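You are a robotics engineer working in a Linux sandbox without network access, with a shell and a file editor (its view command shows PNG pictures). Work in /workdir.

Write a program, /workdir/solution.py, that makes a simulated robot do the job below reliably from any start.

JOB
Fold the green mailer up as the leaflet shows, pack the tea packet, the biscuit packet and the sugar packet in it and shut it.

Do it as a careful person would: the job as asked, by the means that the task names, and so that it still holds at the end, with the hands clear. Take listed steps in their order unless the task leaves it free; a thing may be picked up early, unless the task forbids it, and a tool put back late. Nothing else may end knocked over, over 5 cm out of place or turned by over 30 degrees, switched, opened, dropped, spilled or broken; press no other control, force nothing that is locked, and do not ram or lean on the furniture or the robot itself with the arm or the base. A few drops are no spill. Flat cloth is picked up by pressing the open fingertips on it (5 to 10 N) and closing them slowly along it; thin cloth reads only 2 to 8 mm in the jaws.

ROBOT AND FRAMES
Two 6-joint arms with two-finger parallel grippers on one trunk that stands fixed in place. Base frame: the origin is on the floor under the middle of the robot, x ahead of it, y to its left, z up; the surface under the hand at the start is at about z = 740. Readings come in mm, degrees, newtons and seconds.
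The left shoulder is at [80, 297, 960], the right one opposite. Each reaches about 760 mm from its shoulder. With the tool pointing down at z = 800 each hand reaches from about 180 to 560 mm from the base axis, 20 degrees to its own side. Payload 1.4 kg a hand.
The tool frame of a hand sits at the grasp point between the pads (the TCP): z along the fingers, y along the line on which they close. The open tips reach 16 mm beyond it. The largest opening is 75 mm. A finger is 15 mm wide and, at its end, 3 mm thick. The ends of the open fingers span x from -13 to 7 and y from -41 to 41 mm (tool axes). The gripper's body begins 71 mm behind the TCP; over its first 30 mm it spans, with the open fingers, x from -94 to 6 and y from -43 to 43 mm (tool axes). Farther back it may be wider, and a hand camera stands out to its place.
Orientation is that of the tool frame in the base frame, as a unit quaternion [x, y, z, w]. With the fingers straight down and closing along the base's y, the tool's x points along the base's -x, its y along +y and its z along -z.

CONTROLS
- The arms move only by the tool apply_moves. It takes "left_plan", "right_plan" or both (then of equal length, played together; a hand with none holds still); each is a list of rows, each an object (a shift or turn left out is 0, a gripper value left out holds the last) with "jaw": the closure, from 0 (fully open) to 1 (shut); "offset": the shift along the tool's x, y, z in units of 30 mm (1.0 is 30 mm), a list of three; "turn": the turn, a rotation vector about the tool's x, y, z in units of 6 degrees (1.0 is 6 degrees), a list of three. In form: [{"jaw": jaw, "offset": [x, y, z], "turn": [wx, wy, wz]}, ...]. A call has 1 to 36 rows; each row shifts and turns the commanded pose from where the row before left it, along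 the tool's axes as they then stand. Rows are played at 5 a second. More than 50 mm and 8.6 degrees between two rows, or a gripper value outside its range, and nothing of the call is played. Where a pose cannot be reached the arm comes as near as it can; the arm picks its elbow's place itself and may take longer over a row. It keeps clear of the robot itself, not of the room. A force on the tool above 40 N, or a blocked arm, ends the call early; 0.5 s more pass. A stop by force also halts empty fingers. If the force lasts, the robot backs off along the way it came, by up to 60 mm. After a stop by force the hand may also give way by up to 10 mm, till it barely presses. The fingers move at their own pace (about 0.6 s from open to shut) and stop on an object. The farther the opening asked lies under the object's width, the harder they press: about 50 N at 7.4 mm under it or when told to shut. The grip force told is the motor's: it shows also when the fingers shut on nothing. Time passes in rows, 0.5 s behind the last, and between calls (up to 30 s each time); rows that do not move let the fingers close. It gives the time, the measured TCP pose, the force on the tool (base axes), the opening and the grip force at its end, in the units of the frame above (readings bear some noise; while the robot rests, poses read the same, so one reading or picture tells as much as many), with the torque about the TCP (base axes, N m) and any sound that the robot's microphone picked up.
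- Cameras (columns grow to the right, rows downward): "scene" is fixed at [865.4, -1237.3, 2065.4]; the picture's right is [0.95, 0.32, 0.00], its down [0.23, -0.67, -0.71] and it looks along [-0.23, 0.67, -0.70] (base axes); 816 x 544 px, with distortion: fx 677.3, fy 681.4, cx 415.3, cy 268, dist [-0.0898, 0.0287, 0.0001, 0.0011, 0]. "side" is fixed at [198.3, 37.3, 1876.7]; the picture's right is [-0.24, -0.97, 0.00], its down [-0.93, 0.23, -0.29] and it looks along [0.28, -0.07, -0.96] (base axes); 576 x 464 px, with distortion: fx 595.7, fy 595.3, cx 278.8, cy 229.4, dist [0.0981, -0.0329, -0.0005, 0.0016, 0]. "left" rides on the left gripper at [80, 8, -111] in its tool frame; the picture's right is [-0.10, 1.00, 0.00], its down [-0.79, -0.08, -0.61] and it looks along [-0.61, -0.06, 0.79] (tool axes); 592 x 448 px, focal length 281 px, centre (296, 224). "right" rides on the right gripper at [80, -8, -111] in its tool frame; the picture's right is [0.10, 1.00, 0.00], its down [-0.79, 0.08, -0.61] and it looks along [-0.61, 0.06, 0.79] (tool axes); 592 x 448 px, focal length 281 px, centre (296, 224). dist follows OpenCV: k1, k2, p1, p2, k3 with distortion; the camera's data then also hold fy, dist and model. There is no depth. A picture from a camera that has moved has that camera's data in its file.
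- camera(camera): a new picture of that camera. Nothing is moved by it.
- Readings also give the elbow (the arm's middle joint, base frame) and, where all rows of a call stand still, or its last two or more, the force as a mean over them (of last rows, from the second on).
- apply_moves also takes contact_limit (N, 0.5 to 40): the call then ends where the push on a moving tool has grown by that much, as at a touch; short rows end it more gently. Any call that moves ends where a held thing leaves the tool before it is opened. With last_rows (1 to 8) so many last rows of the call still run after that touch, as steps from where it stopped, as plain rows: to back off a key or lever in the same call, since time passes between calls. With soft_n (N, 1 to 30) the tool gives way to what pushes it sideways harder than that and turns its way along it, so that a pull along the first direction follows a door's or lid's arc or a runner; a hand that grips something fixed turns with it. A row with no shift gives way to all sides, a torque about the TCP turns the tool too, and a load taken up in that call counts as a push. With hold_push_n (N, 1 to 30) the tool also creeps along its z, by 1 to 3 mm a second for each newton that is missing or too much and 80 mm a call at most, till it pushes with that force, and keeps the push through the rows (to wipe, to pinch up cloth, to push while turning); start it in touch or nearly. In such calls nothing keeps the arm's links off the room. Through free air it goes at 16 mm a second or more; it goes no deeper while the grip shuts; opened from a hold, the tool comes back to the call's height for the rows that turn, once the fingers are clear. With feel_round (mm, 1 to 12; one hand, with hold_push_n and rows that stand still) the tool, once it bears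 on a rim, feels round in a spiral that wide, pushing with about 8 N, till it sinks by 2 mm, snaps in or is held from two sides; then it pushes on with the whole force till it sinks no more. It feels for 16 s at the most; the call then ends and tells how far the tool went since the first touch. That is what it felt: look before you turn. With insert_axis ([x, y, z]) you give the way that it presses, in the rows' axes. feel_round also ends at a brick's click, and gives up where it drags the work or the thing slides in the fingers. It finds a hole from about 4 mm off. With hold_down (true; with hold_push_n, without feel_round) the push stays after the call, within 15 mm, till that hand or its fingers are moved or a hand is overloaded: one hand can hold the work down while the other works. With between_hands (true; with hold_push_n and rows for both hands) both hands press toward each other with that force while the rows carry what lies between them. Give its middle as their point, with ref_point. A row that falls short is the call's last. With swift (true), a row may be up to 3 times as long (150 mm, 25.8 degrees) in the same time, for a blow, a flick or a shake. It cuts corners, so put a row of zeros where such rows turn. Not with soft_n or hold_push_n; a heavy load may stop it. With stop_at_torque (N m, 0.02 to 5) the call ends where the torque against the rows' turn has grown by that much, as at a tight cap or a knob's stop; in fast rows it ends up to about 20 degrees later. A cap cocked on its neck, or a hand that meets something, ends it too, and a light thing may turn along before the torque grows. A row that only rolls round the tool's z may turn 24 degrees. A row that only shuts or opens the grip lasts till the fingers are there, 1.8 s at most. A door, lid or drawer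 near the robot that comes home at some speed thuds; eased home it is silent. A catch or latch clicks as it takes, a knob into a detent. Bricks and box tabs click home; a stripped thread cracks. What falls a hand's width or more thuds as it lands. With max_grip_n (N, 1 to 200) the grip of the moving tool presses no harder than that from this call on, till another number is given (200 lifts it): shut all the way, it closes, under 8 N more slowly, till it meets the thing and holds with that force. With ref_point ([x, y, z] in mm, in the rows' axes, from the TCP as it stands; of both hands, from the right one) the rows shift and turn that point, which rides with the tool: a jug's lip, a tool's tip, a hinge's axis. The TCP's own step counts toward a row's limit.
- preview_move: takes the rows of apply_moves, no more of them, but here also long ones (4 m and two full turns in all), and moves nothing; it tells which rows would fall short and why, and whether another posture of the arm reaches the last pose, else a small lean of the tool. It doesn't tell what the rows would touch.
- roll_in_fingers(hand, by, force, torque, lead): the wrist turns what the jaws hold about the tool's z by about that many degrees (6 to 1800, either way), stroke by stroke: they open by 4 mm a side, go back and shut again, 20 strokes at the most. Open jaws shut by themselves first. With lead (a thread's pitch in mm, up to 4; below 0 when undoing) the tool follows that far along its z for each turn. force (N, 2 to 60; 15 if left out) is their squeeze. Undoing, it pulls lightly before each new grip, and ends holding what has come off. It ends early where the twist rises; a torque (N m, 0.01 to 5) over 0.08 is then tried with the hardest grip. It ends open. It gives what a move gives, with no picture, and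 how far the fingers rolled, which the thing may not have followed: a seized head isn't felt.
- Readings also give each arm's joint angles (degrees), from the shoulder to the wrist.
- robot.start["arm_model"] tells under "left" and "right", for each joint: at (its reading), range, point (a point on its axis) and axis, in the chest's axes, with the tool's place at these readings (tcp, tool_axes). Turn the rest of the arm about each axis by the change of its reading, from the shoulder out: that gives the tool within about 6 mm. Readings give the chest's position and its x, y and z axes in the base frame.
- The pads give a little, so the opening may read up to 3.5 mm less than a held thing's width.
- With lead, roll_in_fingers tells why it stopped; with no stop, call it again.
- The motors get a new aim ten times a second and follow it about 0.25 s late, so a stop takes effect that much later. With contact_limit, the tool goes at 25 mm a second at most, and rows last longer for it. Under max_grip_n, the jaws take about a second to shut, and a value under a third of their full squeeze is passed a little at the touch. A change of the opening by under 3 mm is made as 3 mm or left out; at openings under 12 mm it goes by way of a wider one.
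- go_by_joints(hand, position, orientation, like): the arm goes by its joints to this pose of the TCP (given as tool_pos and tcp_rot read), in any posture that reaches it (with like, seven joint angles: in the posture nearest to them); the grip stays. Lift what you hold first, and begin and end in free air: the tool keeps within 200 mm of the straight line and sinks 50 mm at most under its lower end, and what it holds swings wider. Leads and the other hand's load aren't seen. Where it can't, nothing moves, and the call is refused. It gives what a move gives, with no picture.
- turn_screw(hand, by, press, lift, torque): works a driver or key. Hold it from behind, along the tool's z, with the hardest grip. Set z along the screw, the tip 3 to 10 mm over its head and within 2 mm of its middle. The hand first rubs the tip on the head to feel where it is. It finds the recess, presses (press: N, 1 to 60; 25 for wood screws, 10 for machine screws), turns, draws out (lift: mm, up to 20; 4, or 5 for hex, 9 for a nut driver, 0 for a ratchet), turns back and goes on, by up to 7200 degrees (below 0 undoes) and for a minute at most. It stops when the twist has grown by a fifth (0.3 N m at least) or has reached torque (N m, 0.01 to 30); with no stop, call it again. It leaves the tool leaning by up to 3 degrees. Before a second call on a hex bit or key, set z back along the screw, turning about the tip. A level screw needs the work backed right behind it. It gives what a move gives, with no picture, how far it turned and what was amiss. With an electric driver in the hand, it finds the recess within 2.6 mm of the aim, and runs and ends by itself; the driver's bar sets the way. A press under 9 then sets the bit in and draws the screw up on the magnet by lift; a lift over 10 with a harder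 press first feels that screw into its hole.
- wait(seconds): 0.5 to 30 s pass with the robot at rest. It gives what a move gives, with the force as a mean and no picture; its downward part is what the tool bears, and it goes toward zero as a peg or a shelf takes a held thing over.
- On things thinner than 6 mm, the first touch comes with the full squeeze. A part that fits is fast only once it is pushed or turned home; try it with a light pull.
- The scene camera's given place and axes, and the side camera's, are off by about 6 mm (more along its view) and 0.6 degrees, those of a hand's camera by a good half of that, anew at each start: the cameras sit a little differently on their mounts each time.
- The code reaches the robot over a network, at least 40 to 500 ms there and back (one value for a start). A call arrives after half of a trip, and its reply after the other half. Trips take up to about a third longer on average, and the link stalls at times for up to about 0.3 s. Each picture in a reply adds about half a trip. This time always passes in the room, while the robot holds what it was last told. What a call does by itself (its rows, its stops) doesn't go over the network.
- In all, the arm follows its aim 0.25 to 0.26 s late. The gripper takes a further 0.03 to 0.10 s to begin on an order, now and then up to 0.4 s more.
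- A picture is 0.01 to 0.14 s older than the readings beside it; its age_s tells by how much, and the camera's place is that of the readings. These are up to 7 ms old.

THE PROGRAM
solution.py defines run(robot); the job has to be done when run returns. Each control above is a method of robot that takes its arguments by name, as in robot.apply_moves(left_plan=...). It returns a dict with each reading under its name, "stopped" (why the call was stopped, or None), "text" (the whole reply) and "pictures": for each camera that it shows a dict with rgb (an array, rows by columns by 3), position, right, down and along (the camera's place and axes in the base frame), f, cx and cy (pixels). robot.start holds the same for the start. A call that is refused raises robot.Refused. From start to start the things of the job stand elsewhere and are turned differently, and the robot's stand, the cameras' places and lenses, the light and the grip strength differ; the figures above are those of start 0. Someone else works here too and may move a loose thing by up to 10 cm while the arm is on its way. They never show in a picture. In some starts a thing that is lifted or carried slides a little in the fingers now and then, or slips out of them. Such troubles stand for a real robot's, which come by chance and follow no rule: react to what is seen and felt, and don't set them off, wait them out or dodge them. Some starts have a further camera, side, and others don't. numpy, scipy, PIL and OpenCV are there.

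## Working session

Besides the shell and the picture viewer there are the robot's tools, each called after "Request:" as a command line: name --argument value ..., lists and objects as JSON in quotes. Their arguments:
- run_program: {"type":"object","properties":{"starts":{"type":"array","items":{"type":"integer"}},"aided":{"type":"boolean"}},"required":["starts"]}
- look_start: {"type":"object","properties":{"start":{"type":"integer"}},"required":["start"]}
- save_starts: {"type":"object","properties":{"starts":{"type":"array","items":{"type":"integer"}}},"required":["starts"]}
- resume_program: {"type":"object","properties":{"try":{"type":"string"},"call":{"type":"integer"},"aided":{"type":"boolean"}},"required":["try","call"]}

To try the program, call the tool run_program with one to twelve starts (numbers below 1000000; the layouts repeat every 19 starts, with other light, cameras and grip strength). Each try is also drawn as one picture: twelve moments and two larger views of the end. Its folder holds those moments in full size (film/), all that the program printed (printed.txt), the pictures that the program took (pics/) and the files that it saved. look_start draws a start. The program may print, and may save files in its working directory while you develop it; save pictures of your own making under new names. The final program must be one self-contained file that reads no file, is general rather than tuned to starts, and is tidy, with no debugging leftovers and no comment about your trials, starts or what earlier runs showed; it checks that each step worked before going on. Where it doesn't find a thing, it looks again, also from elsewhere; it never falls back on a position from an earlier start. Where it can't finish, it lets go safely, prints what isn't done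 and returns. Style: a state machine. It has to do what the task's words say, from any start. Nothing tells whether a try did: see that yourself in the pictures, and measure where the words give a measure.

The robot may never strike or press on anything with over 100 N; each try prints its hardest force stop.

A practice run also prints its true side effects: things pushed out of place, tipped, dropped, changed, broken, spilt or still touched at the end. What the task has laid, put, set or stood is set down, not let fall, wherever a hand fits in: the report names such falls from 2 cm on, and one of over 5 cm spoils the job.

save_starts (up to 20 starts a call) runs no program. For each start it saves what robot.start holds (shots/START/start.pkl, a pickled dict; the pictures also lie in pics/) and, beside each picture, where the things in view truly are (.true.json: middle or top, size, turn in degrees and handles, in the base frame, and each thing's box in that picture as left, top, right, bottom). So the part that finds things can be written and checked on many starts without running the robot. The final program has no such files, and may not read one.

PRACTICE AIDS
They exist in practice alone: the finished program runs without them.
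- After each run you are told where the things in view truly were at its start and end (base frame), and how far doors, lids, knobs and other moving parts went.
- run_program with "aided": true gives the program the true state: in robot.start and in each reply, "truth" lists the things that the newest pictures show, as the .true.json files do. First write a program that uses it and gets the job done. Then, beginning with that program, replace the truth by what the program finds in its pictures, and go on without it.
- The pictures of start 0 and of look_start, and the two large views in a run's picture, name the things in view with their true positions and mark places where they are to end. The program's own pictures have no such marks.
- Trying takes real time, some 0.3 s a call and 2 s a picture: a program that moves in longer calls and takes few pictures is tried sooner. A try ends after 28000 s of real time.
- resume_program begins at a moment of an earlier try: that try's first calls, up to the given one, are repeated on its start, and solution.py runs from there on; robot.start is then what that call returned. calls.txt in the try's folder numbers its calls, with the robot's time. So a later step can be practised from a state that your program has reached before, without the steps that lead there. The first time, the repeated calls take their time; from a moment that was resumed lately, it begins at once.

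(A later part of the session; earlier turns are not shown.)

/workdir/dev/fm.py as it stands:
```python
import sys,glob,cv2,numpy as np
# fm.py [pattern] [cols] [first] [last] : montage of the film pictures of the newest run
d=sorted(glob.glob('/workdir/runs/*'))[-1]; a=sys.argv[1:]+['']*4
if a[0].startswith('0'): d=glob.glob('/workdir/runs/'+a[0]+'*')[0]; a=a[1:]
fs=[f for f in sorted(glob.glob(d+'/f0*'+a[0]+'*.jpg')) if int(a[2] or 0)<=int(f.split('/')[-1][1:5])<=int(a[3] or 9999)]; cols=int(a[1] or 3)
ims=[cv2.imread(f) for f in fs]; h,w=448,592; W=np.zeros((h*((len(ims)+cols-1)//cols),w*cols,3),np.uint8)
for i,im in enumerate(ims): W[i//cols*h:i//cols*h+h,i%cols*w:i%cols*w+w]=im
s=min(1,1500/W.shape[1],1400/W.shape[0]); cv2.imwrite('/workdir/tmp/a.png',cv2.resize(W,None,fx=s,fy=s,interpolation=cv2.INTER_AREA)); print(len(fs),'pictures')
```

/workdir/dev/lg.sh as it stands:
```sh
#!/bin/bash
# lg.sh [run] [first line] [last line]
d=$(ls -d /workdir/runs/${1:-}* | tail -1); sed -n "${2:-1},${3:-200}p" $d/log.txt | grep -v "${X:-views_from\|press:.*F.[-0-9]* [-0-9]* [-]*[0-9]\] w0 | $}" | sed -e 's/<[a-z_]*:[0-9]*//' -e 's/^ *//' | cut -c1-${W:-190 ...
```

```bash
cd /workdir; X="views_from\|take_wall" dev/lg.sh 086 17 80; python3 dev/fm.py 086 "" 3 0 9
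```

```text
! 314 stopped in row 1 (left hand): the held thing left the tool; the commanded pose is now the measured one
317 let_go:1405  l at[80 5 24] e[-10 -3 -1] F[1 -2 3] w29.8 g2 | Linne=107
318 let_go:1405  r at[44 -59 44] e[-1 1 1] F[1 0 0] w2.3 g35 | 
318 let_go:1405  r at[44 -59 44] e[-1 1 1] F[1 0 0] w2.3 g35 | 
319 grip:855  r at[45 -61 44] e[0 -1 0] F[-1 0 -2] w36.3 g0 | 
321 rise:866  r at[46 -58 99] e[1 2 4] F[0 -1 -2] w36.3 g0 | back=80
322 right_back_wall:1514  r at[73 4 97] e[1 2 -3] F[0 1 2] w60.3 g0 | 
323 right_back_wall:1515  r at[72 8 84] e[0 0 -2] F[0 -2 1] w60.3 g0 | 
325 right_back_wall:1517  r at[69 12 78] e[-3 4 8] F[2 -3 16] w59.8 g0 | RBear=78 box(415,15,742,-91,0)
326 right_back_wall:1518  r at[67 -1 74] e[-5 4 6] F[1 0 11] w60.1 g0 | Lrim=56 back=91 RBear=77
327 grip:855  l at[90 5 21] e[0 -3 -4] F[1 -2 4] w8.6 g25 | Linne=121 Lrim=59 Loute=90
332 seat_side:1551  l at[84 5 17] e[-6 -3 -4] F[-2 -3 26] w8.6 g25 | Linne=119 Lrim=60
336 grip:855  l at[84 6 17] e[-6 -2 -4] F[-1 -4 24] w8.6 g25 | 
341 grip:855  l at[83 4 14] e[-7 -4 -7] F[0 -1 25] w13.7 g0 | Linne=108 Lrim=70
346 seat_side:1554  l at[89 5 19] e[-1 -3 -2] F[0 -1 -1] w13.7 g0 | 
350 grip:855  l at[89 5 19] e[0 -3 -2] F[1 -1 0] w8.8 g17 | Linne=111 RBear=78
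355 seat_side:1551  l at[83 5 14] e[-7 -3 -7] F[-2 0 27] w8.8 g18 | 
359 grip:855  l at[83 5 13] e[-7 -3 -8] F[-3 0 26] w9.0 g6 | 
364 grip:855  l at[80 5 13] e[-10 -3 -8] F[-3 1 26] w13.7 g0 | Linne=106
369 seat_side:1554  l at[86 5 19] e[-3 -3 -2] F[-1 -1 1] w14.1 g1 | RBear=80
373 grip:855  l at[89 6 19] e[-1 -2 -2] F[0 -1 1] w8.6 g35 | Linne=111
378 seat_side:1551  l at[82 5 10] e[-7 -3 -11] F[-2 0 27] w8.6 g35 | 
382 grip:855  l at[82 5 10] e[-7 -3 -11] F[-2 -1 28] w8.6 g35 | 
387 grip:855  l at[80 4 10] e[-9 -4 -11] F[-1 0 28] w13.4 g0 | Linne=107
392 seat_side:1554  l at[87 6 19] e[-2 -2 -2] F[1 -3 2] w13.4 g0 | 
396 let_go:1405  l at[88 8 22] e[-1 0 1] F[0 -1 -2] w13.7 g1 | Lrim=69 box(417,15,742,-91,0)
397 grip:855  l at[87 9 20] e[-2 1 -1] F[1 -1 2] w75.0 g0 | Linne=93 Lrim=56 Loute=88
399 rise:866  l at[89 6 96] e[0 -2 1] F[0 0 0] w75.0 g0 | Linne=79 Lrim=45 Route=2 Loute=84 Lwing=-2 box(415,17,745,-90,2)
400 let_go:1405  r at[67 -3 74] e[-5 2 6] F[0 -1 -2] w60.3 g0 | fron=88 Linne=71 LFear=85 Lrim=40 Route=1 Loute=50 LBear=83 RBear=73 box(415,17,741,-90,0)
401 grip:855  r at[70 -4 71] e[-2 1 3] F[0 -4 2] w60.3 g0 | RBear=71
403 rise:866  r at[71 -3 99] e[-1 2 4] F[-1 -1 -2] w60.3 g0 | 
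LOOK 1.0s 406 conf 0.91 box (415.0, 17.0, 741.0, -90.0, 0) err [-5.8 -5.1] -0.1 | fron?=88 back?=91(-6) Loute=50 Lrim=40(+13) Linne=71(-12) LFear=85 LBear=82 RFear=84 RBear?=71 Rwing=-22
END 406 t 722 18:49:29 {'find the flat mailer': 1, 'put the tea packet aside': 1, 'put the biscuit packet aside': 1, 'put the sugar packet aside': 1, 'move the blank into place': 2, 'measureTraceback (most recent call last):
  File "/workdir/dev/fm.py", line 8, in <module>
    s=min(1,1500/W.shape[1],1400/W.shape[0]); cv2.imwrite('/workdir/tmp/a.png',cv2.resize(W,None,fx=s,fy=s,interpolation=cv2.INTER_AREA)); print(len(fs),'pictures')
                            ~~~~^~~~~~~~~~~
ZeroDivisionError: division by zero
```

```bash
cd /workdir; wc -l src/*.py; cat src/e_folding.py
```

```text
  255 src/a_base.py
  419 src/b_vision.py
  350 src/c_motion.py
  170 src/d_packets.py
  459 src/e_folding.py
  238 src/f_machine.py
 1891 total


# ---------------------------------------------------------------- folding

def on(panel, xyz, angles):
    """A point of a panel and the panel's axes, in the mailer's frame."""
    frame = fold(angles)[panel]
    return frame.to_room(xyz), frame.axes


def against(box, hand, panel, xy, angles, attitude, force, opening=0, finger=0, gap=0):
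    """The aim at which the fingers push on a panel's outer face."""
    point, axes = on(panel, (*xy, 0), angles)
    inward = axes[:, 2]
    point = point - inward * (clearance(attitude, opening, finger, inward) + gap)
    return box.aim(hand, point, attitude, opening, force * inward, finger)


def in_room(box, hand, *attitude):
    """An attitude that is given for a mailer standing square to the robot, in this mailer's frame."""
    return rz(SIDE[hand] * (box.yaw + 90)) @ tool(*attitude)


def press(job, hand, xy, attitude, force, above=40, nearer=0):
    """Holds the card down with the shut fingertips, which come from above and from nearer to the front."""
    def at(height, push=0, nearer=0):
        return job.box.aim(hand, (xy[0], xy[1] - nearer, CARD + clearance(attitude) + height), attitude, 0, -push * UP)

    job.fly({hand: at(above, 0, nearer)})
    job.go(hand, [at(20, 0, nearer)] * (above > 40) + [at(6), at(-2)], step=15)
    job.go(hand, at(0, force))


def touched(job, hand, finger=0):
    """Where a fingertip is, in the mailer's frame."""
    arm = job.arm[hand]
    return job.box.tip_of(hand, arm.here(arm.goal.force), finger)


def drag_blank(job, middle, turn, force=7):
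    """Slides and turns the flat blank under the fingertips of both hands."""
    start = job.box.to_room([0, 40, 0])

    def at(hand, share, z, push=0):
        spin = turn * (share - 0.5)
        return Frame(start + (middle - start) * share, ROOM.axes).aim(
            hand, (105 * cs(spin), -105 * SIDE[hand] * sn(spin), z + 2), (30, -50, -45), 0, -push * UP)

    def stroke(hand):
        aims = [at(hand, share, CARD, force) for share in np.linspace(0, 1, 9)]
        return aims[:1] + [b._replace(force=b.force + 0.6 * force * (b.p - a.p) / max(norm(b.p - a.p), 1.2))
                           for a, b in zip(aims, aims[1:])]

    job.fly({hand: at(hand, 0, 60) for hand in HANDS})
    job.move({hand: [at(hand, 0, 10), at(hand, 0, 1)] for hand in HANDS}, step=12)
    job.move({hand: stroke(hand) for hand in HANDS}, step=12, hold=1)
    for hand in HANDS:
        job.settle(hand, 5, 40)
    job.tracker.box = Frame(middle - rz(job.box.yaw + turn) @ [0, 40, 0], rz(job.box.yaw + turn))


def pry_ear(job, radius=54, push=12):
    """Lifts the right front ear by pushing on its cut edge, so that a finger can get under the blank."""
    box, attitude, opening, y = job.box, leaning(10, 4), 40, -92
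    holder, z = in_room(box, L, 25, -14, -20), clearance(attitude, opening, -1)

    def at(x, z, force=NONE):
        return box.aim(R, (x, y, z), attitude, opening, force, -1)

    job.fly({L: box.aim(L, (55, y, 60), holder), R: at(156, 60)})
    press(job, L, (55, y), holder, 22)
    job.go(R, [at(156, z + height) for height in (12, 8, 4, 0)] + [at(156, z, -3 * UP)], step=15)
    z, hold = touched(job, R, -1)[2], job.goal(L)
    job.go(R, at(144, z, (-2, 0, -3)), step=5)
    job.move({R: at(144, z, (-push, 0, -3)), L: hold._replace(force=hold.force + box.axes @ [0.4 * push, 0, 0])})
    crease, angle, lift = touched(job, R, -1)[0] - radius, 0, 1.0
    for _ in range(10):
        turn = ry(-angle - 12)
        job.go(R, at(crease + radius * turn[0, 0], z + radius * turn[2, 0], turn @ [-push, 0, lift]), step=5)
        tip = touched(job, R, -1)
        reached = np.degrees(np.arctan2(tip[2] - z, tip[0] - crease))
        angle, lift = max(angle, reached), lift + 0.8 * (reached < angle + 6)
        if angle > 55:
            break
    job.move({R: [raised(job.goal(R), 0), at(crease + radius + 5, radius + 20)], L: hold})


def break_front_crease(job):
    """Takes the raised ear between the fingers, lifts the front wall by it, and bends the ear straight again."""
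    box, fork = job.box, (62, -75, -90)

    def under(x, y, z, force=NONE):
        return box.aim(R, (x, y, z), fork, 60, force, -1)

    def at(angle, opening=0, force=0, ear=0):
        point, axes = on('right front ear', (121, -100, 1.5), {'front': angle, 'right front ear': ear})
        return box.aim(R, point, axes @ rx(28) @ tool(*fork), opening, force * axes[:, 2])

    z = clearance(fork, 60, -1)
    job.fly({R: under(140, -142, 60)})
    press(job, L, (15, 0), (25, -10, 10), 19)
    job.go(R, under(140, -140, z + 10), step=35)
    job.go(R, [under(140, -139, z + 5), under(140, -138, z), under(140, -138, z - 2, -2 * UP)])
    z = touched(job, R, -1)[2] + 2
    job.go(R, [under(140, -138, z), under(132, -108, z), under(123, -108, z + 1)], step=6)
    job.go(R, at(28, 20), step=5)
    if job.grip(R, 0) < 1:
        raise Halt('the fingers missed the ear')
    job.go(R, [at(36, 0, 4), at(48, 0, 4), at(62, 0, 4.5), at(74, 0, 5, -8), at(74, 0, 5, -28)], step=6, turn=4, hold=8)
    job.go(R, [at(66, 0, 3), at(45), at(30)], step=6, turn=4)
    job.grip(R, 26)
    job.go(R, drawn_back(job.goal(R), 55))


def break_back_crease(job, x=55):
    """Swings the floor up about the back crease while the back wall is held down, then sets the floor down again."""
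    box, front, fork = job.box, job.angle('front'), (62, -75, -90)

    def on_wall(angle, y, depth=0, bend=0):
        point, axes = on('front', (x, y, depth), {'front': front + bend})
        return rx(-angle) @ (point - [0, 59, 1.5]) + [0, 59, 1.5], rx(-angle) @ axes[:, 2]

    def lift(angle, force, y=-95, attitude=fork, opening=62):
        point, inward = on_wall(angle, y, 0, 2 * force)
        return box.aim(R, point - inward * clearance(attitude, opening, -1, inward), attitude, opening, force * inward, -1)

    def straddle(angle, opening):
        attitude = np.clip(105 - angle - front, 25, 62), *fork[1:]
        point = on_wall(angle, -98, 1.5)[0]
        return box.aim(R, (*point[:2], max(point[2], clearance(attitude, opening) + 8)), attitude, opening)

    outside = lift(0, 0)._replace(p=lift(0, 0).p + box.axes @ [0, -60, -2])
    job.fly({R: raised(outside, 50)})
    press(job, L, (30, 104), (50, 45, -60), 15)
    job.go(R, outside)
    job.settle(R, 3)
    job.go(R, raised(lift(0, 0), -2), step=12)
    job.go(R, [lift(5, 1), lift(15, 2), lift(25, 2.5)] + [lift(angle, 2.7) for angle in (40, 55, 70, 85, 100, 110, 117)],
           step=14)
    job.wait(8)
    job.go(R, [lift(105, 1), lift(90, 0), lift(76, 0), lift(72, 0, -88, (25, *fork[1:]), 72)], step=15)
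    job.go(R, [straddle(70, 72), straddle(62, 34)], step=12, hold=2)
    job.go(L, [raised(job.goal(L), 0), box.aim(L, (120, 130, 50), (50, 40, -60)),
               box.aim(L, (230, 130, 100), (45, 20, -70))])
    job.go(R, [straddle(angle, 30) for angle in (50, 38, 26, 14, 3)], step=12)
    job.go(R, drawn_back(straddle(3, 30), 60))


def bend_back_wall(job):
    """Bends the back wall far over the floor, so that it springs back to about upright."""
    box, holder, start = job.box, (52, -60, -90), job.angle('back') - 8
    pusher = in_room(box, L, 58, 1, -138)

    def at(angle, force, x=55):
        attitude = in_room(box, L, np.interp(angle, (90, 150), (58, 48)), 1, -138)
        aim = against(box, L, 'lid', (x, 143), {'back': angle, 'lid': min(0, (142 - angle) * 1.8)}, attitude, 0)
        return aim._replace(force=box.axes @ rx(angle)[:, 2] * force)

    job.fly({R: box.aim(R, (20, -70, 70), holder), L: box.aim(L, (195, 150, 80), in_room(box, L, 55, -8, -125))})
    press(job, R, (0, -31), holder, 13, above=25)
    job.go(L, [box.aim(L, (130, 142, 66), pusher), at(start - 3, 0, 75), at(start, 0)], step=15)
    for angles in ((55, 70, 85, 100, 115), (130, 140), (150, 158), (164, 170)):
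        job.go(L, [at(angle, np.interp(angle, (45, 130, 142, 170), (0, 5.5, 6, 10))) for angle in angles if angle > start],
               step=10)
    job.wait(15)
    job.go(L, [at(*way) for way in ((155, 6), (140, 3.5), (120, 1.5), (100, 0), (80, 0))], step=15)
    job.go(L, [box.aim(L, (175, 115, 95), pusher), box.aim(L, (225, 50, 110), (35, 0, -60))])


def bend_front_wall(job):
    """Bends the front wall far over the floor, so that it springs back to about upright."""
    box, attitude, holder, start = job.box, (55, -75, -90), (35, -12, 0), job.angle('front') - 6

    def at(angle, force=None, y=-119):
        if force is None:
            force = min((angle - start) / 10, np.interp(angle, (62, 90, 120, 146, 152), (4.5, 5.6, 7.6, 7.8, 8.8)))
        return against(box, R, 'front', (15, y), {'front': angle}, attitude, force)

    outside = against(box, R, 'front', (30, -150), {'front': min(start, 28)}, attitude, 0)
    job.fly({R: raised(outside, 70)})
    press(job, L, (15, 24), holder, 14, nearer=22)
    job.go(R, [outside, at(start, 0)], step=15)
    for angles in ((32, 45, 60, 75, 90), (105, 120), (132, 146), (152,)):
        job.sweep(R, [[at(angle) for angle in angles if angle > start]])
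        if job.miss(R)[2] < -20:
            raise Halt('the fingertips slid down the front wall')
    job.wait(25)
    job.sweep(R, [[at(*way) for way in ((130, 3), (110, 1), (90, 0), (72, 0))]], step=15)
    job.go(L, [raised(job.goal(L), 0)] + [box.aim(L, place, holder) for place in ((15, 0, 25), (30, -5, 70))])


def on_front_wall(job, hand, x, height, tilt):
    """Gives a function for aims at which the fingers straddle the front wall."""
    def at(box=job.box, opening=0, lift=0, down=0, angle=job.angle('front')):
        point = on('front', (x, -59 - height, 1.5), {'front': angle})[0]
        return box.aim(hand, point + lift * UP, tool(tilt, 0, 0), opening, -down * UP)

    return at


def take_wall(job, hand, at, force, opening=40):
    """Straddles a wall from above and grips it."""
    job.fly({hand: at(opening=opening, lift=75)})
    job.settle(hand, 3)
    job.go(hand, at(opening=opening), step=15, hold=1)
    if job.miss(hand)[2] > 12 or job.grip(hand, 0, force) < 1:
        raise Halt('the fingers missed the wall')


def let_go(job, hand, opening=34):
    job.go(hand, raised(job.goal(hand), 0))
    job.grip(hand, opening)
    job.rise(hand, 95)


def slide_box(job, place):
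    """Slides the mailer by its front wall."""
    box, at = job.box, on_front_wall(job, R, 35, 47, 0)
    job.make_room(R)
    take_wall(job, R, at, 20, 44)
    turn = wrap(place.yaw - box.yaw)
    job.go(R, [at(Frame(box.origin + (place.origin - box.origin) * share, rz(turn * share) @ box.axes))
               for share in np.linspace(0, 1, 7)[1:]], step=10, turn=4, hold=2)
    job.tracker.box = place
    let_go(job, R, 30)


EAR_ATTITUDES = {'front': np.array([(0, 45, -45, -120), (30, 45, -30, -120), (60, 45, -15, -120)]),
                 'back': np.array([(0, 48, -12, -85), (30, 50, -12, -90), (60, 55, -15, -90), (90, 60, -30, -90),
                                   (120, 65, -30, -90)])}


def look_up(table, key):
    return np.array([np.interp(key, table[:, 0], column) for column in table.T[1:]])


def bend_ear(job, hand, wall, start, top=135):
    """Bends an ear well past square with the shut fingertips, while the other hand holds the floor down."""
    box, table, along = job.box, EAR_ATTITUDES[wall], -1 if wall == 'front' else 1

    def at(angle, force, gap=0, x=131):
        angles = {wall: np.interp(angle, (10, 75), (job.angle(wall), 93)), f'right {wall} ear': angle}
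        aim = against(box, hand, f'right {wall} ear', (x, 81 * along), angles, look_up(table, angle), force, gap=gap)
        return aim._replace(force=aim.force - force * np.interp(angle, (70, 130), (0, 0.9)) * UP)

    outside = at(min(start, 40), 0, 10, 165)
    job.fly({hand: outside})
    job.settle(hand, 3)
    job.go(hand, at(min(start, 40), 0, 10))
    job.settle(hand)
    job.sweep(hand, [[at(angle, 0.3 + angle / 42) for angle in angles if angle >= min(start, 40)]
                     for angles in ((0, 15, 30, 45), (60, 75, 90), (105, 120, top))], step=10)
    job.wait(5)
    job.sweep(hand, [[at(120, 1.5), at(105, 0.5), at(85, 0), at(65, 0), at(65, 0, 20)]], step=15)
    job.go(hand, box.aim(hand, (165, 25 * along, 95), look_up(table, 70)), step=30)
    job.tracker.angles[f'{hand} {wall} ear'] = 80


# Outer wall's angle, bend of rim and inner wall together, hand's tilt, opening, push, and distance from the rim.
SIDE_WAY = np.array([(20, 8, 55, 0, 1, 45), (28, 12, 55, 30, 1.2, 45), (38, 15, 55, 64, 1.2, 45),
                     (52, 18, 52, 64, 1.2, 45), (66, 22, 45, 64, 1.5, 45), (80, 28, 38, 64, 2, 45),
                     (90, 40, 30, 64, 3.2, 45), (90, 52, 25, 64, 3, 45), (90, 68, 20, 64, 3, 38),
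                     (90, 85, 16, 64, 3, 32), (90, 105, 14, 64, 3, 35), (90, 120, 10, 64, 3, 40),
                     (90, 135, 5, 64, 3, 47), (90, 150, 0, 56, 3, 52)])


def side_angles(hand, outer, bend, rim_share=0.5):
    return {f'{hand} outer': outer, f'{hand} rim': bend * rim_share, f'{hand} inner': bend * (1 - rim_share)}


def side_aim(box, hand, outer, bend, tilt, opening, push, distance, gap=0):
    """The aim at which the upper finger pushes the inner wall up, over and down into the box."""
    aim = against(box, hand, 'right inner', (173 + distance, 6), side_angles(R, outer, bend),
                  leaning(tilt, np.interp(outer, (20, 60), (18, 34))), push, opening, 1, gap)
    if bend <= 60:
        return aim._replace(force=aim.force - 0.4 * push * UP)
    force = -np.interp(bend, (60, 105, 135, 178), (2.5, 2, 3, 4)), 0, -np.interp(bend, (60, 90, 135, 178), (2, 4, 4.5, 3))
    return aim._replace(force=box.aim(hand, NONE, (0, 0, 0), force=force).force)


def hold_for_side(job, holder, first):
    """Grips the front wall, or the holder's own side wall once that is built. Gives the function for its aims."""
    def on_side(box=job.box, opening=0, lift=0, down=0, angle=None):
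        return box.aim(holder, (90, -5, 42 + lift), leaning(0, 22), opening, -down * UP)

    at = on_front_wall(job, holder, 45, 42, 36) if first else on_side
    take_wall(job, holder, at, 40, 44 if first else 40)
    return at


def raise_side(job, hand, first):
    """Tips the mailer, gets the fingers under the flat side wall and bends that up against the ears."""
    box, holder, attitude = job.box, OTHER[hand], leaning(55, 18)
    job.fly({hand: box.aim(hand, (285, 6, 90), attitude)})
    hold = hold_for_side(job, holder, first)

    def tipped(share):
        flip = -SIDE[holder]
        turn, corner = rx(-5 * share * first) @ ry(flip * (10 if first else 12) * share), np.array([93 * flip, 59, 0])
        return hold(Frame(box.to_room(corner - turn @ corner), box.axes @ turn), angle=89)

    job.go(holder, [tipped(0), tipped(0.5), tipped(1)], step=10, turn=3)
    job.go(hand, [box.aim(hand, (x, 6, z), attitude) for x, z in ((280, 28), (255, 25), (212, 25))], step=15)
    job.go(holder, [tipped(0.5), tipped(0), hold(down=16 if first else 8, angle=89)], step=10, turn=3)
    rising = [side_aim(box, hand, *way) for way in SIDE_WAY[:6]]
    job.sweep(hand, [rising[:3], rising[3:]], step=7)
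    job.sweep(hand, [[side_aim(box, hand, 90, 28, 34, 64, 2.5, 45)]])
    job.wait(5)
    job.sweep(hand, [[raised(aim, 0) for aim in rising[:1:-1]] + [side_aim(box, hand, 38, 15, 55, 64, 0, 90, 10)]])
    let_go(job, holder, 36)


def right_back_wall(job, hand, force=10):
    """Brings the back wall upright by pressing on its ear and drawing that forward. The hand stays there."""
    box = job.box

    def at(y, z, force=NONE):
        return box.aim(hand, (72, y, z), (60, -5, -8), 60, force)

    job.fly({hand: at(2, 100)})
    job.go(hand, at(8, 86), step=12)
    job.settle(hand)
    job.go(hand, [at(8, 70), at(8, 70, -force * UP)], step=8)
    job.go(hand, at(-5, 68, (0, -2, -force)), step=3, hold=2)


def roll_side(job, hand, first, outer):
    """Rolls the inner wall over the ears and down, and squeezes and presses it till its tabs click."""
    box, holder = job.box, OTHER[hand]
    ways = SIDE_WAY[2:][SIDE_WAY[2:, 0] >= min(outer - 12, 80)]
    job.fly({hand: side_aim(box, hand, 38, 15, 55, 64, 0, 110, -30)})
    hold = hold_for_side(job, holder, first)
    job.go(holder, hold(down=16 if first else 8, angle=88))
    job.go(hand, [side_aim(box, hand, 38, 15, 55, 64, 0, 90, 15), side_aim(box, hand, *ways[0, :4], 0, 45, 15)], step=20)
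    aims = [side_aim(box, hand, *way) for way in ways]
    job.sweep(hand, [aims[:-8], aims[-8:-6]], step=7)
    job.sweep(hand, [aims[-6:-4], aims[-4:-2], aims[-2:]], step=7, share=0.5)
    job.go(hand, [box.aim(hand, (90, 8, z), leaning(0, 34), opening, (-2, 0, -4)) for z, opening in ((28, 44), (25, 30))],
           step=4, hold=2)
    if first:
        let_go(job, holder, 36)
        right_back_wall(job, holder)
    seat_side(job, hand)
    let_go(job, hand, 34 if hand in job.locked else 75)
    let_go(job, holder, 60 if first else 36)


def seat_side(job, hand):
    """Squeezes a side wall, then eases the fingers while the palm presses on its rim, till both tabs click."""
    def at(force, opening):
        return job.box.aim(hand, (x, 8, 21), leaning(0, 34), opening, force * np.array([-0.02, 0.1, -1]))

    job.clicks = 0
    for force in (26, 30, 33):
        job.grip(hand, 0, 20)
        x = touched(job, hand)[0]
        job.go(hand, at(force, 0), hold=2)
        job.grip(hand, 0, 2)
        job.grip(hand, 14)
        job.go(hand, at(4, 14))
        if job.clicks >= 2:
            job.locked.append(hand)
            return


# The wing's angle, the hand's tilt, the opening and the push.
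WING_WAY = ((0, 58, 0, 0.5), (10, 58, 0, 2), (24, 58, 0, 3.6), (42, 60, 0, 3.4), (60, 62, 0, 3), (77, 64, 40, 2.8),
            (93, 66, 68, 2.6), (108, 68, 68, 2.6), (124, 70, 62, 2.4), (138, 70, 48, 2))


def bend_wing(job, hand, start, top=162):
    """Pushes a wing round, then pinches it against the lid, so that it springs back to just past square."""
    box, holder, lid, back = job.box, OTHER[hand], job.angle('lid'), job.angle('back')

    def at(angle, tilt, opening, push, gap=0, x=None):
        angles = {'back': np.interp(angle, (0, 10), (back, 90.5)), 'right wing': angle,
                  'lid': np.interp(angle, (0, 24, 45, 60, 95, 140), (lid, max(9, lid + 7), 8, 6, 2, -2))}
        xy = x or np.interp(angle, (24, 60), (134, 129)), np.interp(angle, (24, 60), (189, 196))
        return against(box, hand, 'right wing', xy, angles, (tilt, 0, 0), push, opening, 1, gap)

    def pinch(x, angle):
        gap = (82 - x) * sn(angle) / -cs(angle)
        return box.aim(hand, on('lid', (x, 196, 1.5 + gap / 2), {'back': 90, 'lid': -2})[0], (70, 0, 0), 3 + gap)

    job.fly({hand: box.aim(hand, (200, 70, 170), (50, 0, 0))})
    hold = on_front_wall(job, holder, 40, 50, 38)
    take_wall(job, holder, hold, 50, 32)
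    job.go(holder, hold(down=14))
    job.go(hand, [at(0, 58, 0, 0, 14, 175), at(0, 58, 0, 0, 14)])
    job.settle(hand, 3)
    job.sweep(hand, [[at(*way) for way in WING_WAY[i:j]] for i, j in ((0, 3), (3, 4), (4, 5), (5, 7), (7, 10))], step=9)
    job.go(hand, [pinch(44, 142), pinch(41, 150), pinch(40, top)], step=3, hold=3)
    job.wait(3)
    job.go(hand, [pinch(41, 148), at(135, 70, 52, 0.8), at(120, 70, 66, 0.3), at(100, 68, 68, 0), at(85, 66, 68, 0),
                  at(85, 66, 68, 0, 50)], step=12)
    let_go(job, holder, 32)


def bend_tuck(job, start, top=94):
    """Grips the tuck from the side and turns it about its crease."""
    box, lid, back, tilt = job.box, job.angle('lid'), job.angle('back'), 60

    def at(angle, lid, opening=0, distance=38, out=0, push=0, shear=0):
        angles = {'back': back, 'lid': lid, 'tuck': angle}
        point = on('tuck', (50 + out * sn(tilt), 246.5 + distance + out * cs(tilt), 1.5), angles)[0]
        return box.aim(R, point, rx(max(5, back + lid + angle - 90)) @ tool(tilt, 0, 0), opening,
                       rx(back + lid) @ [0, -push, -shear])

    job.make_room(R)
    job.fly({R: at(start, lid, 50, 20, 55)})
    job.settle(R, 3)
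    job.go(R, at(start, lid, 50), step=15, hold=1)
    job.go(R, at(start, lid + 4, 20))
    if job.grip(R, 0, 40) < 1:
        raise Halt('the fingers missed the tuck')
    job.go(R, [at(angle, np.interp(angle, (0, 24, 50, 94), (lid + 5, 10, 4, -9)), push=5,
                  shear=np.interp(angle, (0, 24, 88), (0, 0.5, 0.8)))
               for angle in (3, 9, 16, 24, 36, 48, 60, 72, 83, top) if angle > start], step=10, turn=4)
    job.wait(20)
    job.go(R, [at(*angles, push=2) for angles in ((80, -5), (66, -3), (54, -2))])
    job.grip(R, 30)
    job.go(R, at(54, -2, 30, out=60), step=20)


def shut_lid(job, tuck, lid, x=10):
    """Folds the tuck in with one finger, lowers the lid with the other till the tuck has entered, and presses it shut."""
    box, back = job.box, 90.5

    def on_tuck(lid, angle, lean, opening, force, gap=0):
        attitude = rx(lean) @ tool(np.interp(angle, (55, 100), (54, 45)), 0, 0)
        aim = against(box, R, 'tuck', (x, 292.5), {'back': back, 'lid': lid, 'tuck': angle}, attitude, 0, opening, 1, gap)
        return aim._replace(force=-force * UP)

    def on_lid(lid, opening=None, lean=None, push=None):
        angles = {'back': back, 'lid': lid, 'tuck': 111}
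        point, axes = on('lid', (x, 214.5, 0), angles)
        span = point - on('tuck', (x, 292.5, 0), angles)[0]
        attitude = (rx(lean or np.degrees(np.arctan2(span[2], span[1]))) @ tool(np.interp(lid, (8, 40), (45, 38)), 0, 0))
        opening = opening or norm(span) + 2
        force = axes @ [0, -np.interp(lid, (25, 45, 65), (4.5, 2.5, 1)), np.interp(lid, (8, 22, 35), (0.5, 2, 1.3))]
        return box.aim(R, point - axes[:, 2] * clearance(attitude, opening, -1, axes[:, 2]), attitude, opening,
                       force if push is None else -push * UP, -1)

    job.make_room(R)
    above = on_tuck(lid, tuck, 8, 72, 0, 20)
    job.fly({R: above._replace(p=above.p + box.axes @ [110, 0, 0])})
    job.go(R, above, step=30, max_grip_n=10)
    job.settle(R, 3)
    job.go(R, on_tuck(lid, tuck, 8, 72, 0))
    job.go(R, [on_tuck(lid + 5, tuck + 4, 6, 72, 1), on_tuck(lid + 10, tuck + 12, 3, 72, 2)], step=6)
    job.go(R, [on_tuck(lid + 12, 76, 0, 72, 2.6), on_tuck(lid + 10, 88, -4, 66, 3)], step=6)
    job.go(R, on_tuck(lid + 8, 100, -8, 57, 3.2), step=6)
    job.go(R, on_lid(lid + 8), step=5, hold=2)
    for angles in ((16, 24), (32, 40), (48, 56), (65,)):
        job.go(R, [on_lid(angle) for angle in angles], step=7, turn=4)
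    job.go(R, [on_lid(67, 50, 32, 1.5), on_lid(70, 60, 15, 2)], step=6)
    job.go(R, [on_lid(angle, 70, 12, push) for angle, push in ((76, 2), (83, 3), (90, 4), (90, 10))], step=6)
    job.wait(30)
    job.rise(R, 150)
```

```bash
cd /workdir; cat src/a_base.py
```

```text
"""Folds the green mailer from its flat blank, packs the three packets in it and shuts it.

Units are mm, degrees and newtons. The mailer's own frame has its origin under the middle of the floor,
X to the right, Y toward the lid and Z up. Motions are written for the right hand and mirrored for the left.
"""
from collections import namedtuple

import cv2
import numpy as np
from scipy.linalg import block_diag
from scipy.optimize import least_squares
from scipy.spatial.transform import Rotation

L, R = HANDS = ('left', 'right')
OTHER = {L: R, R: L}
SIDE = {L: 1, R: -1}
TABLE = 740.0
NONE = np.zeros(3)
UP = np.array([0, 0, 1.0])


# ---------------------------------------------------------------- geometry

def cs(degrees):
    return np.cos(np.radians(degrees))


def sn(degrees):
    return np.sin(np.radians(degrees))


def norm(v):
    return np.linalg.norm(v, axis=-1)


def wrap(degrees, period=360):
    return (degrees + period / 2) % period - period / 2


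def turned(vector):
    """The rotation matrix of a rotation vector in degrees."""
    return cv2.Rodrigues(np.radians(np.asarray(vector, float)))[0]


def turn_between(a, b):
    """The rotation vector, in a's axes and in degrees, that turns a into b."""
    return np.degrees(Rotation.from_matrix(a.T @ b).as_rotvec())


def rx(degrees):
    return turned([degrees, 0, 0])


def ry(degrees):
    return turned([0, degrees, 0])


def rz(degrees):
    return turned([0, 0, degrees])


# ---------------------------------------------------------------- kinematics of an arm

UPPER_ARM, FOREARM, FOREARM_BEND, WRIST = 264.0, 252.3, 13.75, 73.9
WRIST_TO_TCP = np.array([44.0, 0, 166.4])
LOWEST = np.array([-148, -88, 2, -88, 2, -118.0])
HIGHEST = np.array([173, 118, 175, 88, 178, 118.0])
TIP = np.array([0.5, 0, 15.0])
GIVE = np.degrees(1 / np.array([80, 80, 80, 20, 17, 10.0]))  # degrees per N m, in the joints' servos
FLEX = np.array([0.04, 0.04, 0.11, 0.42, 0.2, 0.8])          # degrees per N m, behind the encoders
STICK = np.array([0.38, 0.35, 0.3, 0.6, 0.65, 0.6])          # degrees by which friction holds a joint back
RUB = np.array([0.115, 0.115, 0.115, 0.4, 0.8, 0.8])         # the same per N m of load
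DRAG = np.array([0, 0, 0, 0.6, 0.1, 0.3])                    # share of a row by which a moving joint trails
JOINTS, BASE, LENS_SHIFT, LENS_TURN = slice(0, 6), slice(6, 9), slice(9, 12), slice(12, 15)  # an arm's errors
ARM_SPREAD = np.array([0.7, 1, 0.7, 2.2, 1.5, 2.2, 12, 12, 6, 4, 4, 4, 0.5, 0.5, 0.5])

Chain = namedtuple('Chain', 'p R pivots axes')


def shoulder(hand):
    return np.array([60.0, 300.0 * SIDE[hand], 960.0])


def forward(hand, q):
    """The TCP's pose, and a point on each joint's axis with that axis."""
    side = SIDE[hand]
    base = rz(-side * q[0])
    upper, fore, wrist = (base @ ry(a) for a in np.cumsum(q[1:4]))
    first = shoulder(hand) + base @ [20, 0, 0]
    elbow = first + upper @ [0, 0, UPPER_ARM]
    bend = elbow + fore @ [-FOREARM * sn(FOREARM_BEND), 0, FOREARM * cs(FOREARM_BEND)]
    centre = bend + wrist @ [0, 0, WRIST]
    axes = wrist @ rx(-side * (q[4] - 90)) @ rz(-side * q[5])
    return Chain(centre + axes @ WRIST_TO_TCP, axes, np.array([shoulder(hand), first, elbow, bend, centre, centre]),
                 np.array([-side * UP, base[:, 1], base[:, 1], base[:, 1], -side * wrist[:, 0], -side * axes[:, 2]]))


def inverse(hand, p, axes):
    """The joint angles for a TCP pose, and the degrees left to the nearest limit (below 0: out of reach)."""
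    side = SIDE[hand]
    centre = p - axes @ WRIST_TO_TCP - shoulder(hand)
    bearing = np.degrees(np.arctan2(centre[1], centre[0]))
    local = rz(-bearing) @ axes
    pitch = np.degrees(np.arctan2(local[0, 2], local[2, 2])) % 360
    swing = -np.degrees(np.arcsin(np.clip(local[1, 2], -1, 1)))
    rest = (ry(pitch) @ rx(swing)).T @ local
    out, high = np.hypot(*centre[:2]) - 20 - WRIST * sn(pitch), centre[2] - WRIST * cs(pitch)
    stretch = (out ** 2 + high ** 2 - UPPER_ARM ** 2 - FOREARM ** 2) / (2 * UPPER_ARM * FOREARM)
    elbow = np.degrees(np.arccos(np.clip(stretch, -1, 1)))
    lift = np.degrees(np.arctan2(out, high) - np.arctan2(FOREARM * sn(elbow), UPPER_ARM + FOREARM * cs(elbow)))
    q = np.array([-side * bearing, lift, elbow + FOREARM_BEND, pitch - lift - elbow - FOREARM_BEND,
                  90 - side * swing, -side * np.degrees(np.arctan2(rest[1, 0], rest[0, 0]))])
    return q, min((q - LOWEST).min(), (HIGHEST - q).min(), elbow - 15 - 100 * max(0, stretch - 1))


def moments(chain, point, force):
    """The torque (N m) about each joint of a force at a point."""
    return (np.cross(point - chain.pivots, force) * chain.axes).sum(-1) / 1000


def arm_weight(chain):
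    """The torque (N m) of the links' weight about each joint."""
    pivots = chain.pivots
    centres = np.array([pivots[1:3].mean(0), pivots[2:4].mean(0), pivots[3], pivots[4], chain.p + chain.R @ [-30, 0, -110]])
    borne = np.array([1.2, 0.8, 0.5, 0.4, 1.0])[:, None] * (np.arange(6) <= np.array([1, 2, 2, 3, 5])[:, None])
    return (borne * moments(chain, centres[:, None], -9.8 * UP)).sum(0)


def true_chain(hand, q, errors, force=NONE):
    """The arm as it truly stands at these readings, given its errors and the force that the fingertips exert."""
    chain = forward(hand, q)
    chain = forward(hand, q + errors[JOINTS] + FLEX * (arm_weight(chain) - moments(chain, fingertip(chain), force)))
    return chain._replace(p=chain.p + errors[BASE], pivots=chain.pivots + errors[BASE])


# ---------------------------------------------------------------- aims

Aim = namedtuple('Aim', 'p R w force')  # TCP pose, opening, and the force that the fingertips are to exert


def tool(tilt, azimuth, roll):
    """Tool axes: fingers down, rolled, leant toward -X by tilt, and that lean swung about Z."""
    return rz(azimuth) @ ry(tilt) @ rz(roll) @ np.diag([1.0, -1, -1])


def axes_of(attitude):
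    return tool(*attitude) if np.ndim(attitude) == 1 else attitude


def fingertip(aim):
    return aim.p + aim.R @ TIP


def blend(a, b, share):
    axes = a.R @ turned(turn_between(a.R, b.R) * share)
    tip = fingertip(a) + (fingertip(b) - fingertip(a)) * share
    return Aim(tip - axes @ TIP, axes, a.w + (b.w - a.w) * share, a.force + (b.force - a.force) * share)


def raised(aim, height):
    return aim._replace(p=aim.p + height * UP, force=NONE)


def clearance(attitude, opening=0, finger=0, toward=-UP):
    """How far the fingers' ends stand out in a direction beyond the point that is aimed."""
    across = (0, 2 * finger) if finger and opening > 5 else (-opening / 2 - 2, opening / 2 + 2)
    return max(axes_of(attitude) @ ([x, y, 16] - TIP) @ toward for x in (-4.5, 6.5) for y in across)


class Frame:
    """A place in the room. Its aims are mirrored in X for the left hand."""

    def __init__(self, origin, axes):
        self.origin, self.axes = np.array(origin, float), axes

    @property
    def yaw(self):
        return np.degrees(np.arctan2(self.axes[1, 0], self.axes[0, 0]))

    def to_room(self, xyz):
        return self.origin + np.asarray(xyz, float) @ self.axes.T

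    def from_room(self, point):
        return (point - self.origin) @ self.axes

    def aim(self, hand, xyz, attitude, opening=0, force=NONE, finger=0):
        """Puts the point between the fingertips, or with finger (1 or -1) the tip of one finger, at xyz."""
        flip = -SIDE[hand]
        mirror = self.axes @ np.diag([flip, 1.0, 1])
        axes = mirror @ axes_of(attitude) @ np.diag([1.0, flip, 1])
        point = TIP + [0, flip * finger * opening / 2, 0]
        return Aim(self.origin + mirror @ xyz - axes @ point, axes, opening, mirror @ force)

    def tip_of(self, hand, aim, finger=0):
        flip = -SIDE[hand]
        return self.from_room(aim.p + aim.R @ (TIP + [0, flip * finger * aim.w / 2, 0])) * [flip, 1, 1]


def on_table(x, y, yaw):
    return Frame([x, y, TABLE], rz(yaw))


ROOM = on_table(0, 0, -90)


# ---------------------------------------------------------------- the mailer and the packets

CARD = 3.0
Panel = namedtuple('Panel', 'parent pivot axis outline')


def cut_blank():
    """The panels as they lie in the flat blank, each with the crease that joins it to its parent."""
    def whole(half):
        return np.array(half + [(-x, y) for x, y in half[::-1]], float)

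    panels = {
        'floor': Panel(None, None, None, whole([(93.3, -59), (93.3, 59)])),
        'front': Panel('floor', (0, -59), (-1, 0), whole([(90, -131), (90, -59)])),
        'back': Panel('floor', (0, 59), (1, 0), whole([(90, 59), (90, 132)])),
        'lid': Panel('back', (0, 132), (1, 0), whole([(82, 132), (82, 246.5)])),
        'tuck': Panel('lid', (0, 246.5), (1, 0),
                      whole([(77, 246.5), (77, 294), (75.5, 301.5), (71, 308), (64.5, 312.5), (57, 314)]))}
    sides = (
        ('outer', 'floor', [(93.3, -60), (166.5, -60), (166.5, 60), (93.3, 60)]),
        ('rim', 'outer', [(166.5, -56), (173, -56), (173, 56), (166.5, 56)]),
        ('inner', 'rim', [(173, -56), (245, -53.5), (245, 53.5), (173, 56)]),
        ('front ear', 'front', [(90, -129), (119.5, -128), (144, -114.5), (144, -68), (139, -63), (90, -62.5)]),
        ('back ear', 'back', [(90, 62.5), (139, 63), (144, 68), (144, 114.5), (119.5, 128), (90, 129)]),
        ('wing', 'lid', [(82, 135), (92, 137), (101, 140.5), (112, 146.5), (122, 154), (131, 163.5), (146, 183),
                         (146, 217.5), (82, 240)]))
    for hand in HANDS:
        flip = -SIDE[hand]
        for name, parent, outline in sides:
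            panels[f'{hand} {name}'] = Panel(parent if parent in panels else f'{hand} {parent}',
                                             (flip * outline[0][0], 0), (0, -flip),
                                             np.array(outline, float)[::flip] * [flip, 1])
    return panels


PANELS = cut_blank()
CREASES = list(PANELS)[1:]
PACKETS = {'tea': (92, 54, 17), 'biscuit': (88, 48, 16), 'sugar': (72, 38, 16)}


def fold(angles, box=Frame(NONE, np.eye(3))):
    """For each panel, the frame that takes its points from the flat blank to where these crease angles put them."""
    frames = {'floor': box}
    for name in CREASES:
        panel, angle = PANELS[name], angles.get(name, 0)
        frames[name] = parent = frames[panel.parent]
        if angle:
            turn, pivot = turned(angle * np.array([*panel.axis, 0])), np.array([*panel.pivot, CARD / 2])
            frames[name] = Frame(parent.to_room(pivot - turn @ pivot), parent.axes @ turn)
    return frames
```

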